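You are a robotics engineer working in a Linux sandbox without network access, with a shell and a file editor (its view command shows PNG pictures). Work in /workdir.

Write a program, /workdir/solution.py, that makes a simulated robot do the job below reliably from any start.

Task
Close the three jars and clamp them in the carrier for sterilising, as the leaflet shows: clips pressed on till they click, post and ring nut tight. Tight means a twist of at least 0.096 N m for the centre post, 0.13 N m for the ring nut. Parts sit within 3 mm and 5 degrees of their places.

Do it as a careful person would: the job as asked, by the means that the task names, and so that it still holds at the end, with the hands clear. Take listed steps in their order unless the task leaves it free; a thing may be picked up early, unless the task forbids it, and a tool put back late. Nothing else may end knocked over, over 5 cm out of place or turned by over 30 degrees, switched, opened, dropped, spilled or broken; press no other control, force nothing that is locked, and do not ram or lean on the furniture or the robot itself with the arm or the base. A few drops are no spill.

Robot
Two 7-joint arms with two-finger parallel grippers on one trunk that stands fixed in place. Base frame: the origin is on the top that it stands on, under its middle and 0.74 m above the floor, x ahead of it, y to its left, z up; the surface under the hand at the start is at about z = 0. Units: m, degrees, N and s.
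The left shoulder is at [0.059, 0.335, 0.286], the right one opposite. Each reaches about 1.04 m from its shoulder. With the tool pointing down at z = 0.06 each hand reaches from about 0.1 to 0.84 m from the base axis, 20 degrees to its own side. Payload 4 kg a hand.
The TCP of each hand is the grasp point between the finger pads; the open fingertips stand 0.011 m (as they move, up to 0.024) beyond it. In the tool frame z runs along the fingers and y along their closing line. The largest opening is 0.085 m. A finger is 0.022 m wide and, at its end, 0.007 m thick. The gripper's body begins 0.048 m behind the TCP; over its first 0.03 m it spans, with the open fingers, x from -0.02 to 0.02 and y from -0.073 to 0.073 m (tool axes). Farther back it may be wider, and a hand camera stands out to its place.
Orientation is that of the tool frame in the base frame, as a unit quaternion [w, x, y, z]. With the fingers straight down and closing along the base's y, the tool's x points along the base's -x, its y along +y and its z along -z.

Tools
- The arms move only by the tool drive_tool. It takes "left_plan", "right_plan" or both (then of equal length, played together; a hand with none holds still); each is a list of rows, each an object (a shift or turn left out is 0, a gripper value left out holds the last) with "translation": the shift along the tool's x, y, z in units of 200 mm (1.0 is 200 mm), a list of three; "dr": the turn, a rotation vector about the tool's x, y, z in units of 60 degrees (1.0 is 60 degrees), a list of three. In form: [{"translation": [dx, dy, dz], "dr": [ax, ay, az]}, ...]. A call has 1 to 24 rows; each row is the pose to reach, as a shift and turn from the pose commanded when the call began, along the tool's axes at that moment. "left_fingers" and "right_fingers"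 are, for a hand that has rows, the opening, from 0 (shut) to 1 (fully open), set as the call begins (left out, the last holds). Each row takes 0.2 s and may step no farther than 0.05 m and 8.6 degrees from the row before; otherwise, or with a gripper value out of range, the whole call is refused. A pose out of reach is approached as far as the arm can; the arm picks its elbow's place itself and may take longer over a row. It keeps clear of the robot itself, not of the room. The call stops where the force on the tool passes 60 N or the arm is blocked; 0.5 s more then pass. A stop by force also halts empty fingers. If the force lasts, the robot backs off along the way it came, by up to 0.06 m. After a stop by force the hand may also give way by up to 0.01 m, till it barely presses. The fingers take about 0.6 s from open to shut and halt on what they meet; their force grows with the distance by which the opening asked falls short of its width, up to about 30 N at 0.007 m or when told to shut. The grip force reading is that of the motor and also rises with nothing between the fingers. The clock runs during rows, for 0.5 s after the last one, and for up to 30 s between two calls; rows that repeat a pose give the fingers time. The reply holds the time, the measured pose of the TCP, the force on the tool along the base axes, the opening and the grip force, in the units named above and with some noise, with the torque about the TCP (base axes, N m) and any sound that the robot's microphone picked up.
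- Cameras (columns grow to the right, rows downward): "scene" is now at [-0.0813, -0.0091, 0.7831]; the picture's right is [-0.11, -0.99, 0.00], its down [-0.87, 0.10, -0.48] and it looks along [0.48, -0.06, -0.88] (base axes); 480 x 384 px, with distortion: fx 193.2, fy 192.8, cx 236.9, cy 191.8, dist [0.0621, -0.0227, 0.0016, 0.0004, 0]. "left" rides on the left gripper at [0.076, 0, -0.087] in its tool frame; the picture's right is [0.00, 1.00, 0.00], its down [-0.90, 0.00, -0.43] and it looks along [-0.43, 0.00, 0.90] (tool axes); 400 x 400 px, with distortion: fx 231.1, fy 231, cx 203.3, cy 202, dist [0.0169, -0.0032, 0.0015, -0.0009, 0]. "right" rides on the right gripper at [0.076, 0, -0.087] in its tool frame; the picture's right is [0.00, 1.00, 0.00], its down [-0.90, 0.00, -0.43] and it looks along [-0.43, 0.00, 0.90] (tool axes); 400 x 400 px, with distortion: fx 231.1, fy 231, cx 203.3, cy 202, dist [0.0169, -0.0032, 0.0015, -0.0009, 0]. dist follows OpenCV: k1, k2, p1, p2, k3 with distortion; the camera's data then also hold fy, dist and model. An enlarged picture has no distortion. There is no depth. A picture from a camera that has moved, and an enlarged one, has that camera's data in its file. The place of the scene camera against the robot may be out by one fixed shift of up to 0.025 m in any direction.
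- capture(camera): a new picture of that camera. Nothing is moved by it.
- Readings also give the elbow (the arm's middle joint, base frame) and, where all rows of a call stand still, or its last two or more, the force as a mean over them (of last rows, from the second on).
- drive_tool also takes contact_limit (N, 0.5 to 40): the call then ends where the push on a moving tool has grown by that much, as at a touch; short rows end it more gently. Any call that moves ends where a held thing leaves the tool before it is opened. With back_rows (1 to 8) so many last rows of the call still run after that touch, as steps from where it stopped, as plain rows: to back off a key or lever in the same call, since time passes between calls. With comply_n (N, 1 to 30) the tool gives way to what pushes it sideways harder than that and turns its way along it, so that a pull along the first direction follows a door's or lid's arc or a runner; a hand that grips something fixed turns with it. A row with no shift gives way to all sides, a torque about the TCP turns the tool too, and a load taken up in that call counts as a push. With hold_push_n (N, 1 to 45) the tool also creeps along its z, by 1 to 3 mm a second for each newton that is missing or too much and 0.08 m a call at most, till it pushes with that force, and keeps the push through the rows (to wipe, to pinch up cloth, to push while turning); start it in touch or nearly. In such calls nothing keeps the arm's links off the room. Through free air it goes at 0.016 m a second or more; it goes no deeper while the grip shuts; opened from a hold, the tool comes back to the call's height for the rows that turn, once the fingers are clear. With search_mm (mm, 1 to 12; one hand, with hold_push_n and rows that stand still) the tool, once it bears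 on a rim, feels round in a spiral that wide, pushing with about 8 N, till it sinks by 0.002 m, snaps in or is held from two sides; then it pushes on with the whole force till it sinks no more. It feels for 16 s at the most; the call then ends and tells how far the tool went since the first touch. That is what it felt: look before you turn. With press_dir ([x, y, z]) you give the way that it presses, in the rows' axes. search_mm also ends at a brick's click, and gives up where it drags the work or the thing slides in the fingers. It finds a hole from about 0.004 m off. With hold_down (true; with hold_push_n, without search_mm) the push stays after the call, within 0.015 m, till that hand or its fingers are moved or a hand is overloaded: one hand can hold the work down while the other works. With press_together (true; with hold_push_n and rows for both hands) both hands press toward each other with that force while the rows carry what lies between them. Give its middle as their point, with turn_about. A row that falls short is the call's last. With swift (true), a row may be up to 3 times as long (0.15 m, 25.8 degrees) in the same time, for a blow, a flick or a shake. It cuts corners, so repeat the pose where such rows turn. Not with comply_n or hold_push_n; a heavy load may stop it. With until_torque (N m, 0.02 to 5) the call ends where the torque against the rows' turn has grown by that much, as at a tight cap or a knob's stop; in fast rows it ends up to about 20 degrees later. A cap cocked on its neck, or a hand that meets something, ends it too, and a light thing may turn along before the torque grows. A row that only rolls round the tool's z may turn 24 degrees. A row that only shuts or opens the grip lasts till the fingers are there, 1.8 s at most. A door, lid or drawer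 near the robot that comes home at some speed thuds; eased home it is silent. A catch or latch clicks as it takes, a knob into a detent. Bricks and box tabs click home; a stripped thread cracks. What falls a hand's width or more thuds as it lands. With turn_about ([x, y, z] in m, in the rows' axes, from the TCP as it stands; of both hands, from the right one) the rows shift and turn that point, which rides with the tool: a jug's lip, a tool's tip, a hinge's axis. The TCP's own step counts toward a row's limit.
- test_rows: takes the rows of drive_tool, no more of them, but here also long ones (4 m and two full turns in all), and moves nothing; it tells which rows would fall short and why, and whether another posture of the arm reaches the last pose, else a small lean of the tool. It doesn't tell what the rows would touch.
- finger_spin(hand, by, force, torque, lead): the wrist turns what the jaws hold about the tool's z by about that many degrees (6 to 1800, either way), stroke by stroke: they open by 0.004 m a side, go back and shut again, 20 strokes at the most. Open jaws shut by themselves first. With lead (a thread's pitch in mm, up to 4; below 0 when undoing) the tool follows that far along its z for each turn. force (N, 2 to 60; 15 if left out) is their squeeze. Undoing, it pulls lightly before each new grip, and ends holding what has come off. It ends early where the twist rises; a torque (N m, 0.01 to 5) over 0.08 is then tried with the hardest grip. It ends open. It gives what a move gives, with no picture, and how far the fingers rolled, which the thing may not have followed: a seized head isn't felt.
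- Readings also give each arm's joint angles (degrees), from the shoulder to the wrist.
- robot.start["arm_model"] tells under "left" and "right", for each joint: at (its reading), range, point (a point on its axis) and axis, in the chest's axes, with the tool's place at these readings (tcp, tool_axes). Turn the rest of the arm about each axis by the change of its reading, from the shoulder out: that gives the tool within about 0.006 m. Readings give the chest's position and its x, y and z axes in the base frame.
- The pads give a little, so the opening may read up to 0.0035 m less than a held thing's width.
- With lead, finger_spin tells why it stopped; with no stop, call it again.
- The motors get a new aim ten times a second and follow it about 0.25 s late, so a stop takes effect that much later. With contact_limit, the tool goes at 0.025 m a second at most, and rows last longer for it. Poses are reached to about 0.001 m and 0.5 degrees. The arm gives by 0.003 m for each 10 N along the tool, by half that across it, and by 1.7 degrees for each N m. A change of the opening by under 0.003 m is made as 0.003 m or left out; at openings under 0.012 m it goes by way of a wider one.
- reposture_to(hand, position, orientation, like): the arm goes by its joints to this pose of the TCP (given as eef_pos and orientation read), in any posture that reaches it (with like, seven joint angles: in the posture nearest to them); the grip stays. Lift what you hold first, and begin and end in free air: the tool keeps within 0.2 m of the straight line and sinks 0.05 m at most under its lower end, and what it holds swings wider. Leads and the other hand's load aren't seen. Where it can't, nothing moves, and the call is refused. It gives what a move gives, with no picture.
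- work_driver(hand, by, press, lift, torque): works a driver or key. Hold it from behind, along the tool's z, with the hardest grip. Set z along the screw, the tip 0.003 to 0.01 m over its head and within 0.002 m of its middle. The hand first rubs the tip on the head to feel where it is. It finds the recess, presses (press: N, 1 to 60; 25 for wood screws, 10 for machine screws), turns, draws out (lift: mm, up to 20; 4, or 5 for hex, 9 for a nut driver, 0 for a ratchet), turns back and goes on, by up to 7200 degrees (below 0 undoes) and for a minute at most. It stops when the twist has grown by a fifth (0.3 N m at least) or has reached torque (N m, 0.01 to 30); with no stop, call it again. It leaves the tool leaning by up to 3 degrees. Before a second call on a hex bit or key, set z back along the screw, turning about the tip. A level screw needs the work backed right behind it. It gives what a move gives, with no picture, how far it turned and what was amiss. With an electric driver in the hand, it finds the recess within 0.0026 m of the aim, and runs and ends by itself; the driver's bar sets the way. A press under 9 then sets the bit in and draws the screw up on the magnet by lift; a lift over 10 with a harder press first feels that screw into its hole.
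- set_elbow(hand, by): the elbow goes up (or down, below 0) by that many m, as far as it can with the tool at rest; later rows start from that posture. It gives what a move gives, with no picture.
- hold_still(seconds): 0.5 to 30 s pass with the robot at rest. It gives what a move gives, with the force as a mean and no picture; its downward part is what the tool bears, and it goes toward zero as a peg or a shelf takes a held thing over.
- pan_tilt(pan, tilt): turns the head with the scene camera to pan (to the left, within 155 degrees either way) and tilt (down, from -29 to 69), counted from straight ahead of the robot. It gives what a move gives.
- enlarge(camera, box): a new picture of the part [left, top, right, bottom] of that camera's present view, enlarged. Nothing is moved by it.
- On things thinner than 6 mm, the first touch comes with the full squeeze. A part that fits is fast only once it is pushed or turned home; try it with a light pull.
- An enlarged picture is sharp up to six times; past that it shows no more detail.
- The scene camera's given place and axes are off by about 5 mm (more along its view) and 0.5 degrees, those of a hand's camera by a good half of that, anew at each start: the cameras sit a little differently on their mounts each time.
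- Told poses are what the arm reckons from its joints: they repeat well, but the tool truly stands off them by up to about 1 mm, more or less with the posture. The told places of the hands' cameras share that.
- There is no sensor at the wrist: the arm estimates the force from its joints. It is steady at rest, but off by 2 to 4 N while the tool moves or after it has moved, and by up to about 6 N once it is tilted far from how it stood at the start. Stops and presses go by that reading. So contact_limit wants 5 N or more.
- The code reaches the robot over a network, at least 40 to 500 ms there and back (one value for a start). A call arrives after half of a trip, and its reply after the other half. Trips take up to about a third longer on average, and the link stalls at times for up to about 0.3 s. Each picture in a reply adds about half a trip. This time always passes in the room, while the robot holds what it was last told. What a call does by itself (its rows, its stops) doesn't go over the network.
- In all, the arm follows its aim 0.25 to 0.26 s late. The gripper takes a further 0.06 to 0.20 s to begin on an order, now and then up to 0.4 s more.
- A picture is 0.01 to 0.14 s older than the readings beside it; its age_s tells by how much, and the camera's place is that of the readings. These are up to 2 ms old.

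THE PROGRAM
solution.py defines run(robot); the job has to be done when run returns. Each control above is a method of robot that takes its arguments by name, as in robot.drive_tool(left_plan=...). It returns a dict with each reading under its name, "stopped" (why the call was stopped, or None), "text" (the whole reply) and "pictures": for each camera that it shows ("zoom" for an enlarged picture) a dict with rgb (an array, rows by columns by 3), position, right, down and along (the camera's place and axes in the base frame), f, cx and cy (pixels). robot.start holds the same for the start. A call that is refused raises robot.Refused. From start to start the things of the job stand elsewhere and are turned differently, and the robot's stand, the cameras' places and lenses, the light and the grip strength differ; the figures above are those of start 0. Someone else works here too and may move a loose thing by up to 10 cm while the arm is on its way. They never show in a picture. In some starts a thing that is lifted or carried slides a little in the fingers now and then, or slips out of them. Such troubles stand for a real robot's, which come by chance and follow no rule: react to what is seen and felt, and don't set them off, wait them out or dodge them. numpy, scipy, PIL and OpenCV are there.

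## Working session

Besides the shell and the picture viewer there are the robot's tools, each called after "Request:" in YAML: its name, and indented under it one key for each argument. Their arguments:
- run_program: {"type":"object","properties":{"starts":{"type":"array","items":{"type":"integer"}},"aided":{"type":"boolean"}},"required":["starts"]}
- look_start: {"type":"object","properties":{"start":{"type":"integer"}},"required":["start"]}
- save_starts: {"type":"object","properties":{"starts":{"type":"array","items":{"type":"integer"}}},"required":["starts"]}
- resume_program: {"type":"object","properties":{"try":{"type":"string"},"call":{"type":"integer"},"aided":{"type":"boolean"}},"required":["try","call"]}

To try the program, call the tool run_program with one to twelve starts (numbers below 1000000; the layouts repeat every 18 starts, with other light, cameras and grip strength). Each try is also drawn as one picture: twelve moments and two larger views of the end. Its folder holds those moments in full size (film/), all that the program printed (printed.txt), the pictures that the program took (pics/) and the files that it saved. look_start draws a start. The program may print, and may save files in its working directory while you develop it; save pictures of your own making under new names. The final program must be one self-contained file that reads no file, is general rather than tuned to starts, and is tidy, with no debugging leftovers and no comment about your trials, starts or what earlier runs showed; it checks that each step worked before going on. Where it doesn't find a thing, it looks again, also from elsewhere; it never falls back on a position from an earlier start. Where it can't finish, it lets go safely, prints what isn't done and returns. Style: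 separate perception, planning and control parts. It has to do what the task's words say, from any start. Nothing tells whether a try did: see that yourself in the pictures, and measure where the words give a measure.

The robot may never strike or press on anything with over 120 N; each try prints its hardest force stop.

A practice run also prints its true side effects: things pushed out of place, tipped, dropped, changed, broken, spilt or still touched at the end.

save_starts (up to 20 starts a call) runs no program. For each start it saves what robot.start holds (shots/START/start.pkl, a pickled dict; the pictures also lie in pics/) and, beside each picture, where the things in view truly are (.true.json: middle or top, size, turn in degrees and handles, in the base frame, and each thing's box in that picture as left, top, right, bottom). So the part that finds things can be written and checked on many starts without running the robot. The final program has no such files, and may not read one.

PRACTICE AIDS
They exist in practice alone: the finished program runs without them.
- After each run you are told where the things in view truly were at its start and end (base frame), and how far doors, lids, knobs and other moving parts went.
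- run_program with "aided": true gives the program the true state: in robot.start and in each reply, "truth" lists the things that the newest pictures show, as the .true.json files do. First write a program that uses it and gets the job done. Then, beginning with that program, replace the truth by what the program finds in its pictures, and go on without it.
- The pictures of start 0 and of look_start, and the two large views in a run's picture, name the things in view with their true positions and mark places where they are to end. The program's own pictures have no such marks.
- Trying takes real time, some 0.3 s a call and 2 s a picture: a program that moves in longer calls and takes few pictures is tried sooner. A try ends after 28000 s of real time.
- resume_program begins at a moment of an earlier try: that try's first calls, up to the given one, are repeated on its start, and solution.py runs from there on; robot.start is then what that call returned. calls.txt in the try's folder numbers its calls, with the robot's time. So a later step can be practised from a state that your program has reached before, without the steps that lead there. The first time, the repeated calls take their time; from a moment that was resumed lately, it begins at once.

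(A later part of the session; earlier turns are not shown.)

```bash
cd /workdir && cat src/50_arm* src/60_lookout*
```

```text
# ======================================================================================
# Control: one arm
# ======================================================================================

def read_pose(position, orientation):
    pose = shift(position)
    pose[:3, :3] = Rotation.from_quat(np.roll(orientation, -1)).as_matrix()
    return pose


class Link:
    """The connection to the robot; it keeps the newest readings and counts the clicks that were heard."""

    def __init__(self, robot):
        self.robot, self.readings, self.at_rest, self.clicks = robot, robot.start, True, 0

    def call(self, name, **arguments):
        try:
            reply = getattr(self.robot, name)(**arguments)
        except self.robot.Refused as refusal:
            raise Unreachable(f"{name} was refused: {refusal}") from refusal
        self.clicks += "snap" in reply["text"]
        if "left_eef_pos" in reply:
            self.readings, self.at_rest = reply, name == "hold_still"
        return reply

    def settle(self):
        """Lets the arms come fully to rest, so that the readings stay true."""
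        if not self.at_rest:
            self.call("hold_still", seconds=0.5)


class Arm:
    """Moves one arm. aim is the pose last commanded, tool the pose last measured."""

    MAX_ROWS = 24

    def __init__(self, link, side):
        self.link, self.side, self.sign = link, side, 1 if side == "left" else -1
        start = link.robot.start
        chest = frame(start["chest position"], *start["chest axes"][1:])
        self.kinematics = Kinematics(start["arm_model"][side], chest)
        self.aim = self.tool
        self.load = Load(FULL_OPENING)
        self.camera = Camera(start["pictures"][side], self.tool)
        self.router, self.resting, self.rest_posture = None, False, self.posture

    def reading(self, name):
        return np.array(self.link.readings[f"{self.side}_{name}"])

    @property
    def tool(self):
        return read_pose(self.reading("eef_pos"), self.reading("orientation"))

    @property
    def posture(self):
        return self.reading("joint angles")

    @property
    def opening(self):
        return float(self.reading("opening"))

    def holds(self, width):
        """Whether the fingers press on something of about this width."""
        return -4.5 * MM < self.opening - width < 3 * MM and self.reading("gripper_force") > 8

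    def drive(self, poses, opening=None, **options):
        """Runs through poses as rows, till the arm is stopped or falls short, and returns the last reply."""
        for first in range(0, len(poses), self.MAX_ROWS):
            batch = poses[first:first + self.MAX_ROWS]
            options[f"{self.side}_plan"] = [
                {"translation": (carry(inverse(self.aim), pose[:3, 3]) / 0.2).tolist(),
                 "dr": (turn_vector(self.aim, pose) / 60).tolist()} for pose in batch]
            if opening is not None:
                options[f"{self.side}_fingers"] = float(np.clip(opening / FULL_OPENING, 0, 1))
            reply = self.link.call("drive_tool", **options)
            self.aim = batch[-1]
            distance, angle = gap(self.aim, self.tool)
            if reply["stopped"] or "hold_push_n" in options or distance > 4 * MM or angle > 2:
                self.aim = self.tool
                break
        return reply

    def move(self, pose, step=0.04, settle=0, **options):
        return self.drive(list(line(self.aim, pose, step)) + [pose] * settle, **options)

    def stay(self, rows=2, **options):
        return self.drive([self.aim] * rows, **options)

    def wind(self, point, angle, step, lead=0.0, **options):
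        """Turns the tool clockwise round the vertical through a point, by step in each row, sinking by lead for each turn."""
        angles = np.linspace(0, angle, int(np.ceil(abs(angle) / step)) + 1)[1:]
        return self.drive([lifted(turned_about(self.aim, point, -Z, turned), -lead * turned / 360) for turned in angles], **options)

    def spin(self, angle, lead, **options):
        """Spins a round thing between the fingers; returns the angle and whether its twist ended that."""
        reply = self.link.call("finger_spin", hand=self.side, by=angle, force=20, lead=np.sign(angle) * lead / MM, **options)
        self.aim = self.tool
        return reply["fingers rolled"], bool(reply["stopped"])

    def swing(self, posture):
        """Goes to a posture by the joints, in stretches short enough to be taken as planned. Tells if it got there."""
        start = self.posture
        count = int(np.abs((posture - start) * [1, 1, 1, 1, 1, 1, 0.25]).max() / 35) + 1
        for between in np.linspace(start, posture, count + 1)[1:]:
            pose = self.kinematics.forward(between[None])[0][0]
            quaternion = np.roll(Rotation.from_matrix(pose[:3, :3]).as_quat(), 1)
            try:
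                reply = self.link.call("reposture_to", hand=self.side, position=pose[:3, 3].tolist(),
                                       orientation=quaternion.tolist(), like=between.tolist())
            except Unreachable:
                self.router.refused.append(between)
                return False
            self.aim = self.tool if reply["stopped"] else pose
            if reply["stopped"]:
                self.router.refused.append(between)
                raise Setback(f"the {self.side} arm was stopped: {reply['stopped']}")
            if np.abs(self.posture - between).max() > 20:
                return False
        return True

    def glide(self, path):
        """Goes along a path of poses. Tells if it got to the end."""
        stopped = self.drive(path)["stopped"]
        if stopped:
            raise Setback(f"the {self.side} arm was stopped: {stopped}")
        return gap(self.aim, path[-1])[0] < 6 * MM

    def travel(self, plan):
        """Follows the route that plan gives, and asks for a new one where the arm does not move as foreseen."""
        for _ in range(4):
            route = plan()
            if not route:
                break
            if all(self.swing(where) if how == "joints" else self.glide(where) for how, where in route):
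                return
        raise Unreachable(f"there is no free way for the {self.side} arm")

    def go(self, *legs, patience=40):
        """Goes to the first pose, in a posture from which the others can be reached in turn."""
        self.travel(lambda: self.router.route(legs, self.load, patience))

    def true_up(self, pose):
        """Takes out the small error with which the arm has come to rest."""
        self.link.settle()
        distance, angle = gap(pose, self.tool)
        if distance > 0.9 * MM or angle > 0.8:
            self.aim = self.tool
            self.move(pose, settle=1)

    def set_opening(self, opening):
        self.stay(1, opening=opening)
        self.load = Load(opening)

    def close_on(self, width):
        """Closes the fingers on something of this width, and tells whether they hold it."""
        self.stay(1, opening=max(width - 0.015, 0))
        return self.holds(width)

    def shoot(self, target, radius):
        """A picture of a ball round a point, from where the hand is."""
        self.link.settle()
        reply = self.link.call("enlarge", camera=self.side, box=self.camera.window(self.tool, target, radius))
        return Picture(reply["pictures"]["zoom"], self.camera, self.tool, hand_solids(self.opening))

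    def view(self, target, radius, height, **wishes):
        """Brings the camera to a good place for a picture of a ball round a point, and takes it."""
        poses = list(itertools.islice(view_poses(self, target, radius, height, **wishes), 6))
        ways = list(itertools.product((self.router.by_rows, self.router.by_joints), poses))
        self.travel(lambda: next(filter(None, (way([pose], self.load) for way, pose in ways)), None))
        return self.shoot(target, radius)


class Crew:
    """The two arms. One works while the other rests out of its way."""

    RESTS = {"left": shift(0.08, 0.42, 0.33) @ turn(Z, 150) @ DOWN, "right": shift(0.17, -0.26, 0.44) @ turn(Z, 180) @ DOWN}

    def __init__(self, link, board):
        self.arms = [Arm(link, side) for side in self.RESTS]
        self.space = Workspace(self.arms, board)
        for arm in self.arms:
            arm.router = Router(arm, self.space)

    def send_to_rest(self, arm):
        if not arm.resting:
            arm.go(self.space.board @ self.RESTS[arm.side], patience=600)
            arm.resting, arm.rest_posture = True, arm.posture

    def call_on(self, arm):
        for other in self.arms:
            if other is not arm:
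                self.send_to_rest(other)
        arm.resting = False
        return arm

    def arms_for(self, point):
        """Both arms, the handier for a point first; near the middle that is the one at work."""
        aside = carry(inverse(self.space.board), point)[1]
        return sorted(self.arms, key=lambda arm: 0.24 * arm.resting - aside * arm.sign)


# ======================================================================================
# Control: looking for the parts
# ======================================================================================

WIDE_REACHES = (4 * MM, 3 * MM, 2 * MM, 1 * MM, 0.6 * MM, 0.4 * MM)
LOW_LEVEL = 0.8 * BOARD_TOP
PROOF, LIKENESS = 0.72, 0.55
CLOSE, FAR = 0.255, 0.32


def find_board(link):
    """Roughly where the board lies, judged by the carrier as the head's camera shows it."""
    places = grid(ticks(0.2, 0.6, PATCH), ticks(-0.32, 0.24, PATCH), (BOARD_TOP,))
    for pan in (None, 0, -20, 20):
        if pan is not None:
            link.call("pan_tilt", pan=pan, tilt=60)
        camera = Camera(link.call("capture", camera="scene")["pictures"]["scene"])
        reply = link.call("enlarge", camera="scene", box=camera.window(np.eye(4), places.mean(0), 0.46))
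        found = sightings(CARRIER, Scan([Picture(reply["pictures"]["zoom"], camera)], 4 * MM), places)
        if found and found[0][0] > 0.38:
            return shift(found[0][1][:3, 3] - CARRIER_ON_BOARD[:3, 3])
    raise Setback("the carrier is not to be seen")


def patches_round(point, reach, levels):
    across = ticks(-reach, reach, PATCH)
    return grid(point[0] + across, point[1] + across, levels)


class Lookout:
    """Finds the parts with the hands' cameras and keeps their poses up to date."""

    TILES = [(0.19, 0.093), (0, 0.093), (-0.19, 0.093), (-0.19, 0.28), (0, 0.28), (0.19, 0.28)]
    FALSE_LEADS = 4

    def __init__(self, crew):
        self.crew, self.space = crew, crew.space
        self.carrier, self.carrier_checked = Part(CARRIER, self.space.board @ CARRIER_ON_BOARD), False
        self.carrier.fitted = self.carrier.lost = True
        self.space.parts.append(self.carrier)

    def arm_for(self, point):
        return self.crew.call_on(self.crew.arms_for(point)[0])

    def views(self, arm, target, radius, height, count, yaws=itertools.repeat(range(0, 360, 30))):
        """Pictures of a ball from directions far apart, as many of them as the arm can take."""
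        pictures = []
        for _, choice in zip(range(count), yaws):
            used = [unit(picture.pose[:3, 3] - target) for picture in pictures[-2:]]
            with contextlib.suppress(Setback):
                pictures.append(arm.view(target, radius, height, direction_cost=apart_from(used), yaws=choice))
        return pictures

    def blockers(self, point, without=()):
        """The solids of the parts that may hide a point."""
        return [solid for part in self.space.parts if not (part.lost or part in without)
                and norm(part.middle() - point) < part.kind.radius + 0.1 for solid in part.placed(part.kind.opaque)]

    def fit(self, part, pictures, ties, guess=None, **options):
        guess = part.pose if guess is None else guess
        return Fit(part.kind, guess, pictures, ties, blockers=self.blockers(part.middle(), [part]), **options)

    def find_carrier(self, arm):
        """Finds the carrier near where it was; what is fitted to it has gone along."""
        was = self.carrier.pose
        pictures = self.views(arm, was[:3, 3], 0.16, FAR, 2)
        for _, pose in sightings(CARRIER, Scan(pictures, 3 * MM), patches_round(was[:3, 3], 0.12, (BOARD_TOP,)))[:3]:
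            pose = pose @ turn(Z, 120 * round(turn_vector(pose, was)[2] / 120))
            fit = Fit(CARRIER, pose, pictures, STANDING, WIDE_REACHES)
            if fit.score > 0.2:
                for part in self.space.parts:
                    if part.fitted:
                        part.pose = fit.pose @ inverse(was) @ part.pose
                self.carrier.lost, self.carrier_checked = False, True
                return
        raise Setback("the carrier is not to be seen")

    def calibrate(self, arm):
        """Finds how the hand's camera truly sits, from views of the carrier from all sides."""
        if self.carrier.lost:
            self.find_carrier(arm)
        yaws = [[arm.sign * yaw + change for change in (0, 30, -30)] for yaw in (0, 90, 180, 270)]
        pictures = self.views(arm, self.carrier.middle(), 0.105, CLOSE, 4, yaws)
        fit = Fit(CARRIER, self.carrier.pose, pictures, leeway((5, 5, 0.01), (0.01, 0.01, 5)), WIDE_REACHES, calibrate=True)
        if fit.score < 0.3:
            arm.camera.error, self.carrier.lost = np.eye(4), True
            raise Setback("the carrier does not show clearly")
        self.carrier.pose, self.carrier_checked = fit.pose, False

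    def tiles(self, arm):
        """Pictures that cover the arm's half of the table."""
        pictures = []
        for x, y in self.TILES:
            target = carry(self.space.board, (x, arm.sign * y, 0.015))
            pictures += self.views(arm, target, 0.15, FAR, 1, [range(0, 360, 90)])
        if not pictures:
            raise Setback(f"the {arm.side} camera gets no view of the table")
        arm.camera.cast = colour_cast(pictures, self.space.board)
        return pictures

    def table_patches(self):
        return carry(self.space.board, grid(ticks(-0.32, 0.32, PATCH), ticks(-0.4, 0.4, PATCH), (LOW_LEVEL,)))

    def perches(self):
        """Places above the table on which a part may have come to rest: the sticks, the carrier and what is on it."""
        levels = [0.022] + [0.095] * any(part.fitted and part.kind is JAR for part in self.space.parts)
        sticks = [part.pose[:3, 3] for part in self.space.loose(STICKS)]
        return np.array([*sticks, *patches_round(self.carrier.middle(), 0.12, levels)])

    def survey(self):
        """Measures the table and finds every part on it."""
        arms = sorted(self.crew.arms, key=lambda arm: norm(arm.tool[:2, 3] - self.carrier.pose[:2, 3]))
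        persist(self.find_carrier, arms[0])
        self.space.furnish(self.carrier.pose @ inverse(CARRIER_ON_BOARD))
        pictures = []
        for arm in arms:
            persist(self.calibrate, persist(self.crew.call_on, arm))
            pictures += persist(self.tiles, arm)
        self.space.furnish(Fit(BOARD, self.carrier.pose @ inverse(CARRIER_ON_BOARD), pictures, STANDING).pose)
        with contextlib.suppress(Setback):
            self.comb(pictures, self.table_patches())
            self.comb_table()

    def missing(self, kind):
        return STOCK[kind] - sum(part.kind is kind and not part.lost for part in self.space.parts)

    def vacant(self, kind, pose):
        """Whether a part could lie at a pose without being inside something else."""
        points = carry(pose, kind.outline)
        room = np.minimum(nearest(self.space.solids() + self.space.columns, points), self.space.furniture_room(points))
        return (room < -1.5 * MM).mean() < 0.15 and all(
            norm(part.middle() - carry(pose, kind.middle)) > 0.012 for part in self.space.loose(*STOCK))

    def comb(self, pictures, places):
        """Searches pictures for the missing parts: flat on the table first, then leaning, then on top of things."""
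        dismissed = []
        for where, leans in ((places, (0,)), (places, (24,)), (self.perches(), (0, 24))):
            if any(map(self.missing, STOCK)):
                self.search(Scan(pictures, 2.5 * MM), where, leans, dismissed)

    def comb_table(self):
        if any(map(self.missing, STOCK)):
            arms = self.crew.arms_for(self.carrier.middle())
            self.comb([picture for arm in arms for picture in self.tiles(self.crew.call_on(arm))], self.table_patches())

    def search(self, scan, places, leans, dismissed):
        """Nominates the likeliest sightings of the missing parts, and examines each of them from close by."""
        queues, nominees = {}, []

        def blank(part):
            for solid in part.placed(part.kind.solids):
                scan.blank(solid.surface(0.01))

        def worth_a_look(kind, pose):
            return self.vacant(kind, pose) and all(
                other.kind is not kind or norm(other.middle() - carry(pose, kind.middle)) > 0.012 for other in dismissed)

        def nominate(kind):
            pose = next(queues[kind], None)
            if pose is not None:
                nominees.append(Part(kind, pose))
                self.space.parts.append(nominees[-1])
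                blank(nominees[-1])

        for part in self.space.standing() if places[0, 2] < BOARD_TOP else self.space.loose(*STOCK):
            blank(part)
        for kind in filter(self.missing, STOCK):
            poses = filter(functools.partial(worth_a_look, kind), (pose for _, pose in sightings(kind, scan, places, leans)))
            queues[kind] = itertools.islice(poses, self.missing(kind) + self.FALSE_LEADS)
            for _ in range(self.missing(kind)):
                nominate(kind)
        while nominees:
            hand = min(self.crew.arms, key=lambda arm: arm.resting).tool[:3, 3]
            part = min(nominees, key=lambda part: norm(part.middle() - hand) + self.crew.arms_for(part.middle())[0].resting)
            nominees.remove(part)
            if not self.examine(part):
                dismissed.append(part)
                nominate(part.kind)

    def close_views(self, part):
        for arm in self.crew.arms_for(part.middle()):
            with contextlib.suppress(Setback):
                pictures = self.views(self.crew.call_on(arm), part.middle(), part.kind.radius + 0.015, CLOSE, 3)
                if len(pictures) > 1:
                    return pictures
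        return []

    def examine(self, part):
        """Measures a part from close by, and tells whether it is near its pose; if not, it is struck off."""
        kind, pictures = part.kind, self.close_views(part)
        point = np.r_[part.middle()[:2], max(part.foot(), LOW_LEVEL + 0.004 * (kind is SEAL))]
        fit = identify(kind, point, pictures, self.blockers(point, [part])) if pictures else None
        if not fit or clarity(fit) < PROOF or any(other.kind is kind and difference(kind, other.pose, fit.pose) < 4 * MM
                                                  for other in self.space.standing([part])):
            self.space.parts.remove(part)
            return False
        part.pose, part.lost = self.space.settled(kind, fit.pose), False
        on_sticks = kind is SEAL and part.tilt() < 1 and abs(part.foot() - BOARD_TOP - STICK_HEIGHT) < 1 * MM
        if on_sticks and all(norm(sticks.middle() - part.middle()) > 0.04 for sticks in self.space.loose(STICKS)):
            self.space.parts.append(Part(STICKS, part.pose))
        return True

    def find_again(self, kind):
        """Looks for the lost parts where they were, then round there, then all over the table; one of a kind is needed."""
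        if self.carrier.lost:
            self.find_carrier(self.arm_for(self.carrier.middle()))
        lost = [part for part in self.space.parts if part.lost]
        for part in lost:
            part.pose = self.space.landing(part.kind, part.pose)
        gone = [part for part in lost if not self.examine(part)]
        for part in gone:
            if self.missing(part.kind):
                point = np.r_[part.middle()[:2], 0.015]
                self.comb(self.views(self.arm_for(point), point, 0.15, FAR, 1), patches_round(point, 0.16, (LOW_LEVEL,)))
        if gone or not self.space.loose(kind):
            self.comb_table()
        if not self.space.loose(kind):
            raise Setback(f"no {kind.name} is to be seen")

    def doubt(self, point):
        """Has the loose parts round a point looked for again."""
        for part in self.space.loose(*STOCK):
            part.lost = norm(part.middle() - point) < 0.16

    def confirm(self, arm, part):
        """Checks, from where the hand is, that a part still lies where it did, and brings its pose up to date."""
        fit = self.fit(part, [arm.shoot(part.middle(), part.kind.radius + 0.01)], NUDGED)
        distance, angle = gap(part.pose, fit.pose)
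        if clarity(fit) < LIKENESS or distance > 4 * MM or angle > 5:
            part.lost = True
            raise Setback(f"the {part.kind.name} is not where it was")
        part.pose = fit.pose

    def sight(self, arm, part):
        """Measures a part of the assembly from where the hand is. If it does not show, the carrier has to be checked."""
        fit = self.fit(part, [arm.shoot(part.middle(), part.kind.radius + 0.005)], NUDGED)
        checked, self.carrier_checked = self.carrier_checked, False
        if fit.score > 0.25:
            part.pose = fit.pose
        elif not checked:
            self.carrier.lost = True
            raise Setback("the carrier is not where it was")

    def fit_load(self, arm, picture, guess):
        return self.fit(arm.load.part, [picture], leeway((5, 0.3, 5), (1, 6, 1), arm.tool), arm.tool @ guess)

    def measure_hold(self, arm, part, width):
        """Measures a part that the fingers have closed on, while its support still tells its height and lean."""
        picture = arm.shoot(part.middle(), part.kind.radius + 0.01)
        part.pose, part.held = self.fit(part, [picture], NUDGED).pose, True
        arm.load = Load(width, part, inverse(arm.tool) @ part.pose, part.pose)
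        arm.load.seen = inverse(arm.tool) @ self.fit_load(arm, picture, arm.load.hold).pose

    def follow_hold(self, arm):
        """Where the load has clearly moved in the picture, moves its hold by as much."""
        load, part = arm.load, arm.load.part
        picture = arm.shoot(part.middle(), part.kind.radius + 0.01)
        still = self.fit(part, [picture], leeway(0.1, 0.1), arm.tool @ load.seen, reaches=Fit.REACHES[-1:])
        slid = self.fit_load(arm, picture, load.seen)
        if slid.score > 1.2 * still.score and clarity(slid) > LIKENESS:
            seen = inverse(arm.tool) @ slid.pose
            arm.load = Load(load.opening, part, seen @ inverse(load.seen) @ load.hold, load.origin, seen)
            part.pose = arm.tool @ arm.load.hold

    def check_seat(self, arm, part):
        """Makes sure that a part which has just been let go shows where it should, and lies level."""
        fit = self.fit(part, [arm.shoot(part.middle(), part.kind.radius + 0.01)], leeway(4, 6))
        distance, angle = gap(part.pose, fit.pose)
        if fit.score < 0.3 or distance > 5 * MM or angle > 3.5:
            part.lost = True
            raise Setback(f"the {part.kind.name} does not lie as it should")
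```

```bash
cd /workdir && cat src/70_handler* src/80_job* src/90_run* dev/dbg.py dev/all.py
```

```text
# ======================================================================================
# Control: picking and placing
# ======================================================================================

TOUCH = 6.0


class Handler:
    """Takes parts up and sets them down."""

    PROBES = [0 * X] + [radius * MM * heading(angle + 30 * ring) for ring, radius in enumerate((1.1, 2.2))
                        for angle in (0, 180, 60, 240, 120, 300)]

    def __init__(self, crew, lookout):
        self.crew, self.space, self.lookout = crew, crew.space, lookout

    def pick(self, arm, part, grip):
        """Takes a part with a grip and lifts it a little."""
        self.crew.call_on(arm).set_opening(grip.opening)
        tool = part.pose @ grip.pose
        height = max(0, self.space.clutter() + 5 * MM - arm.load.lowest(backed_off(tool)[None])[0])
        arm.go(lifted(backed_off(tool), height), backed_off(tool), tool, lifted(tool, 0.03))
        self.lookout.confirm(arm, part)
        try:
            self.close_in(arm, part, grip)
        except Setback:
            self.let_go(arm, grip.opening)
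            raise
        self.lookout.measure_hold(arm, part, grip.width)
        arm.move(lifted(arm.aim, 0.025), step=0.008)
        self.check_hold(arm)

    def close_in(self, arm, part, grip):
        tool = part.pose @ grip.pose
        reply = arm.drive(polyline([arm.aim, backed_off(tool, 0.8 * BACK_OFF), tool], step=0.01), contact_limit=8)
        if reply["stopped"] and gap(arm.tool, tool)[0] > 2 * MM:
            self.lookout.doubt(tool[:3, 3])
            raise Setback(f"the hand met something on its way to the {part.kind.name}")
        arm.true_up(tool)
        if not arm.close_on(grip.width):
            part.lost = True
            raise Setback(f"the fingers did not close on the {part.kind.name}")

    @staticmethod
    def feel_hold(arm):
        part = arm.load.part
        part.pose = arm.tool @ arm.load.hold
        if not arm.holds(arm.load.opening):
            raise Setback(f"the {part.kind.name} has slipped out")

    def check_hold(self, arm):
        """Makes sure that the load is still in the fingers, and follows it where it has slid."""
        self.feel_hold(arm)
        self.lookout.follow_hold(arm)

    def carry_to(self, arm, goals, height, way=lambda goal: [goal]):
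        """Brings the load to a height above the first goal that it can get to along its way, and returns that goal."""
        for goal in goals[:5]:
            tools = way(goal) @ inverse(arm.load.hold)
            with contextlib.suppress(Unreachable):
                arm.go(lifted(goal @ inverse(arm.load.hold), height), *tools, backed_off(tools[-1]))
                self.check_hold(arm)
                return goal
        raise Setback(f"there is no free way with the {arm.load.part.kind.name}")

    def lower(self, arm, goal, force=TOUCH):
        """Lowers the load onto a goal till it touches, and returns by how much it stays above."""
        tool = goal @ inverse(arm.load.hold)
        touched = arm.move(lifted(tool, -8 * MM), step=3 * MM, contact_limit=force)["stopped"]
        self.feel_hold(arm)
        if not touched:
            raise Setback(f"the {arm.load.part.kind.name} finds nothing to rest on")
        return arm.tool[2, 3] - tool[2, 3]

    @staticmethod
    def let_go(arm, opening):
        if arm.load.part:
            arm.load.part.held = False
        arm.set_opening(opening)
        arm.move(backed_off(arm.aim), step=0.015)

    def set_down(self, arm, goals):
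        """Sets the load down, to be looked at again as it has come to rest."""
        part, goal = arm.load.part, self.carry_to(arm, goals, 0.02)
        if self.lower(arm, goal) > 8 * MM:
            self.lookout.doubt(goal[:3, 3])
        self.let_go(arm, min(arm.load.opening + 0.02, FULL_OPENING))
        part.lost = True

    def line_up(self, arm, seat, goals):
        """Brings the load just over its seat, by pictures of both, and returns the pose in which it is to end."""
        self.carry_to(arm, goals, seat.rise + 0.016, functools.partial(way_in, seat.kind))
        self.lookout.sight(arm, seat.support())
        goal = seat.nearest_pose(arm.load.part.pose)
        above = lifted(goal, seat.rise + 4 * MM)
        arm.move(above @ inverse(arm.load.hold), step=0.008, settle=1)
        self.check_hold(arm)
        arm.true_up(above @ inverse(arm.load.hold))
        return goal

    def insert(self, arm, goal, slack):
        """Lowers the lined-up load to within slack of a goal, and returns by how much it stays above.

        Where it catches, it is tried a little to each side.
        """
        above = arm.aim
        for offset in self.PROBES:
            if offset.any():
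                arm.drive([above, shift(offset) @ above])
            if (height := self.lower(arm, shift(offset) @ goal)) < slack:
                return height
        raise Setback(f"the {arm.load.part.kind.name} does not go down")

    def clear_hand(self, arm):
        """After a setback: puts what the hand still holds back where it came from, or else down where it is."""
        load = arm.load
        if not load.part:
            return
        if arm.holds(load.opening):
            with contextlib.suppress(Setback):
                arm.move(lifted(arm.aim, 0.03), step=0.01, contact_limit=20)
                self.check_hold(arm)
                return self.set_down(arm, [load.origin])
        if arm.holds(load.opening):
            arm.move(lifted(arm.aim, -arm.aim[2, 3]), step=0.01, contact_limit=TOUCH)
        load.part.pose, load.part.held, load.part.lost = arm.tool @ load.hold, False, True
        arm.set_opening(min(load.opening + 0.012, FULL_OPENING))
        tools = arm.aim[None]
        if arm.load.lowest(tools)[0] < self.space.clutter() + 0.01 or self.space.hand_room(tools, arm.load)[0] < 0.025:
            arm.move(backed_off(arm.aim), step=0.015, contact_limit=10)


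# ======================================================================================
# Control: the job
# ======================================================================================

POST_TORQUE, NUT_TORQUE = 0.15, 0.2
THREAD_PITCH = 1.25 * MM
CLIP_PUSHES = (15, 25, 35, 45)


class Fitter:
    """Fits a part that hangs lined up over its seat, each kind in its own way, and makes sure that it is home."""

    def __init__(self, handler):
        self.handler, self.lookout = handler, handler.lookout

    def fit(self, move, seat):
        arm, part = move.arm, move.part
        goal = self.handler.line_up(arm, seat, move.goals)
        ways = {POST: self.screw_post, SEAL: self.roll_seal, LID: self.seat_lid, CLIP: self.press_clip, NUT: self.screw_nut}
        ways.get(part.kind, self.slip_on)(arm, goal)
        self.handler.let_go(arm, move.grip.opening)
        part.pose = goal
        if part.kind in (JAR, SEAL, HOLDER):
            self.lookout.check_seat(arm, part)
        part.fitted, seat.part = True, part

    def slip_on(self, arm, goal):
        self.handler.insert(arm, goal, 3 * MM)

    def roll_seal(self, arm, goal):
        way = way_in(SEAL, goal) @ inverse(arm.load.hold)
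        arm.move(way[0], step=5 * MM)
        if arm.drive(polyline(way, step=2.5 * MM, angle=2.5), contact_limit=20)["stopped"]:
            raise Setback("the seal catches on the jar's neck")

    def seat_lid(self, arm, goal):
        if self.handler.insert(arm, goal, 5 * MM) > 1.2 * MM and self.handler.lower(arm, goal, 15) > 2.5 * MM:
            raise Setback("the lid does not come down on its seal")

    def press_clip(self, arm, goal):
        clicks = arm.link.clicks
        self.handler.insert(arm, goal, 6 * MM)
        for push in CLIP_PUSHES:
            if arm.link.clicks == clicks:
                arm.stay(6, hold_push_n=push)
        if arm.link.clicks == clicks:
            raise Setback("the clip does not click")

    def start_thread(self, arm, goal):
        """Sets the load on its stud, with the tool along it, and returns about how far it has to turn."""
        height = self.handler.insert(arm, goal, 12.5 * MM if arm.load.part.kind is NUT else 9 * MM)
        load, tool = arm.load, arm.aim
        if pitch(tool) > 1.5 or norm(load.hold[:2, 3]) > 2 * MM:
            arm.stay(1, opening=load.opening + 0.012)
            arm.move(frame(np.r_[load.part.pose[:2, 3], tool[2, 3]], tool[:3, 1], -Z), step=2 * MM, settle=1)
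            arm.load = Load(load.opening, load.part, inverse(arm.tool) @ load.part.pose, load.origin)
            arm.load.seen = arm.load.hold
        return 360 * height / THREAD_PITCH

    @staticmethod
    def tighten(stroke, expected):
        """Makes strokes till two in a row are ended by the twist; returns the angle, and whether it is as expected."""
        turned, stops = 0, 0
        while stops < 2 and turned < expected + 900:
            angle, stopped = stroke()
            turned += max(angle, 5)
            stops = stopped * (stops * (angle < 30) + 1)
        return turned, stops == 2 and turned > expected - 600

    def screw_post(self, arm, goal):
        expected = self.start_thread(arm, goal)
        turned, tight = self.tighten(lambda: arm.spin(720, THREAD_PITCH, torque=POST_TORQUE), expected)
        if not tight:
            while turned > -360 and not arm.holds(arm.load.opening):
                turned -= max(abs(arm.spin(-720, THREAD_PITCH)[0]), 90)
            arm.close_on(arm.load.opening)
            raise Setback("the post does not screw down")

    @staticmethod
    def nut_stroke(arm, axis, way=1):
        """Takes a fresh hold of the nut's ring, half a turn back if the wrist needs that, and gives it a quarter turn."""
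        if arm.kinematics.roll_room(arm.posture, way) < 105:
            arm.stay(1, opening=0.05)
            arm.wind(axis, -180 * way, 7.5)
        else:
            arm.stay(1, opening=0.016)
        if not arm.close_on(arm.load.opening):
            raise Setback("the fingers did not close on the nut's ring")
        before = arm.tool
        stopped = arm.wind(axis, 90 * way, 3.75, THREAD_PITCH, until_torque=NUT_TORQUE if way > 0 else 1.0)["stopped"]
        return abs(turn_vector(before, arm.tool)[2]), bool(stopped)

    def screw_nut(self, arm, goal):
        expected = self.start_thread(arm, goal)
        axis = arm.load.part.pose[:3, 3]
        turned, tight = self.tighten(lambda: self.nut_stroke(arm, axis), expected)
        if not tight:
            for _ in range(int(turned / 90) + 2):
                self.nut_stroke(arm, axis, -1)
            raise Setback("the nut does not screw down")


class Job:
    """Fills the seats one after the other, and recovers from what goes wrong."""

    MOVES, DEAD_ENDS = 12, 3

    def __init__(self, robot):
        self.link = Link(robot)
        self.crew = Crew(self.link, find_board(self.link))
        self.lookout, self.planner = Lookout(self.crew), Planner(self.crew.space)
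        self.handler = Handler(self.crew, self.lookout)
        self.fitter, self.seats = Fitter(self.handler), assembly(self.lookout.carrier)

    def next_move(self, seat):
        """Plans a move; where there is none, the parts in question are marked to be measured anew."""
        self.lookout.find_again(seat.kind)
        try:
            return self.planner.next_move(seat, self.crew.arms_for)
        except Unreachable:
            for part in self.crew.space.loose(seat.kind):
                part.lost = True
            raise

    def make(self, move, seat):
        try:
            self.handler.pick(move.arm, move.part, move.grip)
            if move.seats:
                self.fitter.fit(move, seat)
            else:
                self.handler.set_down(move.arm, move.goals)
        except Setback as setback:
            print(f"Setback: {setback}.")
            self.planner.failed.append((move.arm, move.part, move.grip))
            self.handler.clear_hand(move.arm)

    def fill(self, seat):
        for _ in range(self.MOVES):
            self.make(persist(self.next_move, seat, tries=self.DEAD_ENDS), seat)
            if seat.part:
                return
        raise Setback(f"the {seat.kind.name} could not be fitted")

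    def do(self):
        self.lookout.survey()
        for seat in self.seats:
            self.fill(seat)

    def wind_up(self):
        """Leaves both hands empty and out of the way."""
        for arm in self.crew.arms:
            with contextlib.suppress(Setback):
                self.handler.clear_hand(arm)
                self.crew.send_to_rest(arm)

    def undone(self):
        return [seat.kind.name for seat in self.seats if not seat.part]


def run(robot):
    try:
        job = Job(robot)
    except Setback as setback:
        print(f"Nothing is done: {setback}.")
        return
    try:
        job.do()
    except Setback as setback:
        print(f"Giving up: {setback}.")
    finally:
        job.wind_up()
        print(f"Not fitted: {', '.join(job.undone())}." if job.undone() else "The jars are closed and clamped.")
import sys, resource, pickle, time, json, os, base64, traceback, glob
from PIL import Image, ImageDraw
np.set_printoptions(precision=1,suppress=True,linewidth=200)
KINDS={k.name:k for k in (BOARD,STICKS,CARRIER,POST,JAR,SEAL,LID,CLIP,HOLDER,NUT)}
class D:
    setbacks=0; n=0; t=0.0; truth=[]; lines=[]; fits=[]; job=None; pics=0; things={}
def log(*a,loud=False):
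    s=f'[{D.n}|{D.t:.0f}s] '+' '.join(str(x) for x in a)
    with open('log.txt','a') as f: f.write(s+'\n')
    if loud: print(s)
def pp(pose):
    return '(%.1f,%.1f,%.1f|y%.1f t%.1f)'%(*(pose[:3,3]*1e3),bearing(pose[:3,0]),angle_between(pose[:3,2],Z))
def true_near(kind,point):
    c=[t for t in D.truth if t['name'].split()[-1]==kind.name or (kind is CARRIER and 'base' in t['name'])]
    if not c: return ''
    t=min(c,key=lambda t:norm(np.array(t['centre'])-point))
    return 'TRUE(%.0f,%.0f,%.0f|y%.0f t%.0f z%.0f-%.0f)'%(*(np.array(t['centre'])*1e3),t.get('yaw',0),t.get('tilt',0),*(np.array(t['foot_top_z'])*1e3))
_call=Link.call
def call(self,name,**k):
    D.n+=1
    try: r=_call(self,name,**k)
    except Setback as e: log('!! REFUSED',str(e)[:140],loud=True); raise
    D.t=r.get('time_s',D.t)
    if r.get('truth'): D.truth=r['truth']
    D.camera=k.get('camera')
    extra=[l for l in r['text'].split('\n') if l and not l.startswith(('left_','right_','chest','head','time_s')) and 'joints allow' not in l]
    side='left' if 'left_plan' in k else 'right' if 'right_plan' in k else k.get('hand')
    if side:
        opts={a.replace(side+'_',''):round(b,3) for a,b in k.items() if not a.endswith('plan') and a not in('position','orientation','like','hand')}
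        log('    .',name[:5],side[0],len(k.get(side+'_plan',())),opts or '',np.array(r[side+'_eef_pos'])*1e3,'F',r[side+'_wrist_force'],'Mz',r[side+'_moment'][2],'o',r[side+'_opening'],'g',r[side+'_gripper_force'],[e[:110] for e in extra] or '')
        if r.get('stopped') and not({'contact_limit','until_torque','torque','search_mm'}&set(k)): log('!!',name,r['stopped'][:100],loud=True); log('   posture',r[side+'_joint angles'])
    return r
Link.call=call
_pinit=Picture.__init__
def pinit(self,data,camera,tool=np.eye(4),hand=()):
    _pinit(self,data,camera,tool,hand); self.n=D.n
    os.makedirs('p',exist_ok=True)
    pickle.dump(dict(data={k:(np.asarray(v) if k=='rgb' else v) for k,v in data.items()},side=D.camera,tool=tool,mount=camera.mount,error=camera.error,cast=camera.cast,hand=[(s.half,s.pose) for s in hand],truth=D.truth),open(f'p/{D.n}.pkl','wb'))
Picture.__init__=pinit
def overlay(fit,tag,k=2):
    ims=[]
    for t in fit.traces:
        miss,w=t.match(fit.pose,0.0004)
        im=(255*(t.picture.rgb/255)**(1/1.3)).astype(np.uint8); im=cv2.resize(im,None,fx=k,fy=k,interpolation=cv2.INTER_CUBIC)
        for p,ww in zip(t.pixels,w):
            cv2.circle(im,tuple(int(round(v*16)) for v in (p+0.5)*k-0.5),int(16*1.0),(0,255,255) if ww>0.35 else (255,0,255),-1,cv2.LINE_AA,4)
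        ims.append(im[:800,:800])
    if ims:
        os.makedirs('o',exist_ok=True); h=min(i.shape[0] for i in ims)
        Image.fromarray(np.concatenate([i[:h] for i in ims],1)).save(f'o/{D.n:04d}_{tag}.jpg',quality=88)
def state(job):
    parts=job.crew.space.parts
    return dict(n=D.n,board=job.crew.space.board,parts=[(p.kind.name,p.pose,p.held,p.lost,p.fitted) for p in parts],
        seats=[parts.index(s.part) if s.part in parts else None for s in job.seats],model=job.link.robot.start['arm_model'],
        arms=[dict(aim=a.aim,error=a.camera.error,mount=a.camera.mount,cast=a.camera.cast,rest=a.rest_posture,resting=a.resting,opening=a.load.opening,hold=a.load.hold,part=parts.index(a.load.part) if a.load.part else None) for a in job.crew.arms])
_fit=Lookout.fit
def fit(self,part,pictures,ties,guess=None,**o):
    f=_fit(self,part,pictures,ties,guess,**o); tag=('held_' if part.held else '')+part.kind.name
    log('  fit',tag,'%.2f/%d c%.2f'%(f.score,f.support,clarity(f)),pp(f.pose),'d',(carry(f.pose,part.kind.middle)-carry(f.guess,part.kind.middle))*1e3,'%.1f'%gap(f.pose,f.guess)[1],true_near(part.kind,part.middle()))
    overlay(f,tag+str(len(glob.glob(f'o/{D.n:04d}_*')))); pickle.dump(dict(kind=part.kind.name,guess=f.guess,pose=f.pose,ties=ties,pics=[p.n for p in pictures],held=part.held,parts=[(p.kind.name,p.pose,p.held,p.lost,p.fitted) for p in self.space.parts if p is not part]),open(f'p/fit{D.n}_{tag}.pkl','wb'))
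    return f
Lookout.fit=fit
_identify=identify
def identify(kind,point,pictures,*a,**k):
    f=_identify(kind,point,pictures,*a,**k); ok=clarity(f)
    log('  identify',kind.name,'%.2f'%f.score,'c%.2f'%ok,pp(f.pose),'mid',carry(f.pose,kind.middle)*1e3,true_near(kind,point),[p.n for p in pictures]); overlay(f,'id_'+kind.name,1)
    return f
def traced(cls,name,say,loud=False):
    inner=getattr(cls,name)
    def outer(self,*a,**k):
        c=time.process_time()
        try: r=inner(self,*a,**k)
        except Setback as e:
            log(name,'SETBACK',e); raise
        log(name,say(self,r,*a),'cpu %.1f'%(time.process_time()-c),loud=loud); return r
    setattr(cls,name,outer)
def say_move(m): return f'{m.arm.side} {m.part.kind.name} {pp(m.part.pose)} w{m.grip.width*1e3:.0f} pitch {pitch(m.part.pose@m.grip.pose):.0f}->{pitch(m.goals[0]@m.grip.pose):.0f} {"SEAT" if m.seats else "DOWN"} {pp(m.goals[0])} cost {m.cost:.0f}'
traced(Planner,'next_move',lambda s,r,*a:say_move(r))
traced(Lookout,'calibrate',lambda s,r,arm:f'{arm.side} {arm.camera.error[:3,3]*1e3} {turn_vector(np.eye(4),arm.camera.error).round(2).tolist()} carrier {pp(s.carrier.pose)}')
traced(Lookout,'survey',lambda s,r:f'board {pp(s.space.board)} missing {[k.name for k in STOCK if s.missing(k)]}',loud=True)
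traced(Handler,'lower',lambda s,r,*a:'%.1f mm above'%(r*1e3))
traced(Handler,'pick',lambda s,r,*a:'')
traced(Lookout,'search',lambda s,r,scan,places,leans,dis:f'{len(places)} places leans {leans} dismissed {len(dis)} missing {[k.name for k in STOCK if s.missing(k)]}')
traced(Lookout,'find_carrier',lambda s,r,*a:pp(s.carrier.pose))
_tighten=Fitter.tighten
def tighten(stroke,expected):
    L=[]
    def s2(): L.append(stroke()); return L[-1]
    r=_tighten(s2,expected); log('tighten %.0f'%expected,' '.join('%.0f%s'%(a,'!'*b) for a,b in L),r[1],loud=True); return r
Fitter.tighten=staticmethod(tighten)
_seat=Lookout.check_seat
def check_seat(self,arm,part): log('check_seat'); return _seat(self,arm,part)
Lookout.check_seat=check_seat
_let=Handler.let_go
def let_go(arm,opening):
    part=arm.load.part; _let(arm,opening)
    if part and part.kind in(POST,LID,CLIP,NUT) and part.pose[2,3]>0.02: D.job.lookout.fit(part,[arm.shoot(part.middle(),part.kind.radius+0.01)],leeway(4,6))
Handler.let_go=staticmethod(let_go)
_jinit=Job.__init__
def jinit(self,robot): _jinit(self,robot); D.job=self
Job.__init__=jinit
traced(Handler,'line_up',lambda s,r,*a:pp(r))
def say_hold(s,r,arm,*a):
    l=arm.load; return 'hold %s seen %s'%(pp(l.hold),pp(l.seen))
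traced(Lookout,'measure_hold',say_hold)
_follow=Lookout.follow_hold
def follow(self,arm):
    l=arm.load; _follow(self,arm)
    if arm.load is not l: log('SLID',l.part.kind.name,(carry(arm.load.hold,l.part.kind.middle)-carry(l.hold,l.part.kind.middle))*1e3,turn_vector(l.hold,arm.load.hold),loud=True)
Lookout.follow_hold=follow
traced(Arm,'view',lambda s,r,*a:s.side)
class Enough(Exception): pass
_clear=Handler.clear_hand
def clear(self,arm):
    if not sys.exc_info()[0]: return _clear(self,arm)
    D.setbacks+=1; log('CLEAR HAND',traceback.format_exc().strip().split('\n')[-1][:130])
    if D.setbacks>globals().get('LIMIT',9): raise Enough()
    return _clear(self,arm)
Handler.clear_hand=clear
_fill=Job.fill
def fill(self,seat):
    r=_fill(self,seat); self.link.call('hold_still',seconds=0.5)
    pickle.dump(state(self),open(f'state{D.n}.pkl','wb')); log('DONE',seat.kind.name,seat.part and pp(seat.part.pose),seat.part and true_near(seat.kind,seat.part.middle())); return r
Job.fill=fill
def restore(robot,blob):
    S=pickle.loads(base64.b64decode(blob)); D.n=S['n']+3
    start=robot.start; start['arm_model']=S['model']; start.setdefault('pictures',{})
    for side in('left','right'): start['pictures'][side]=robot.capture(camera=side)['pictures'][side]
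    r=robot.hold_still(seconds=0.5); start.update({k:v for k,v in r.items() if k!='pictures'})
    global find_board
    find_board=lambda link:S['board']
    job=Job(robot); space=job.crew.space; space.parts=[]
    for name,pose,*flags in S['parts']:
        p=job.lookout.carrier if name=='carrier' else Part(KINDS[name],pose)
        p.pose=pose; p.held,p.lost,p.fitted=flags; space.parts.append(p)
    for seat,i in zip(job.seats,S['seats']): seat.part=None if i is None else space.parts[i]
    for a,s in zip(job.crew.arms,S['arms']):
        a.aim,a.camera.error,a.camera.mount,a.resting=s['aim'],s['error'],s['mount'],s['resting']
        a.camera.cast,a.rest_posture=s['cast'],s['rest']
        a.load=Load(s['opening'],None if s['part'] is None else space.parts[s['part']],s['hold'])
    return job
def checkpoint(job):
    job.link.call('hold_still',seconds=0.5); pickle.dump(state(job),open(f'state{D.n}.pkl','wb')); log('CHECKPOINT')
def begin(robot):
    if 'BLOB' in globals(): return restore(robot,BLOB)
    job=Job(robot); job.lookout.survey(); checkpoint(job); return job
def run(robot):
    t0=time.time()
    try:
        job=begin(robot)
        for seat in job.seats:
            if not seat.part: job.fill(seat)
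        job.wind_up()
    except Exception: log(traceback.format_exc()[-500:],loud=True)
    log('END real %.0f min cpu %.0f min rss %.0f MB'%((time.time()-t0)/60,time.process_time()/60,resource.getrusage(resource.RUSAGE_SELF).ru_maxrss/1024),loud=True)
```

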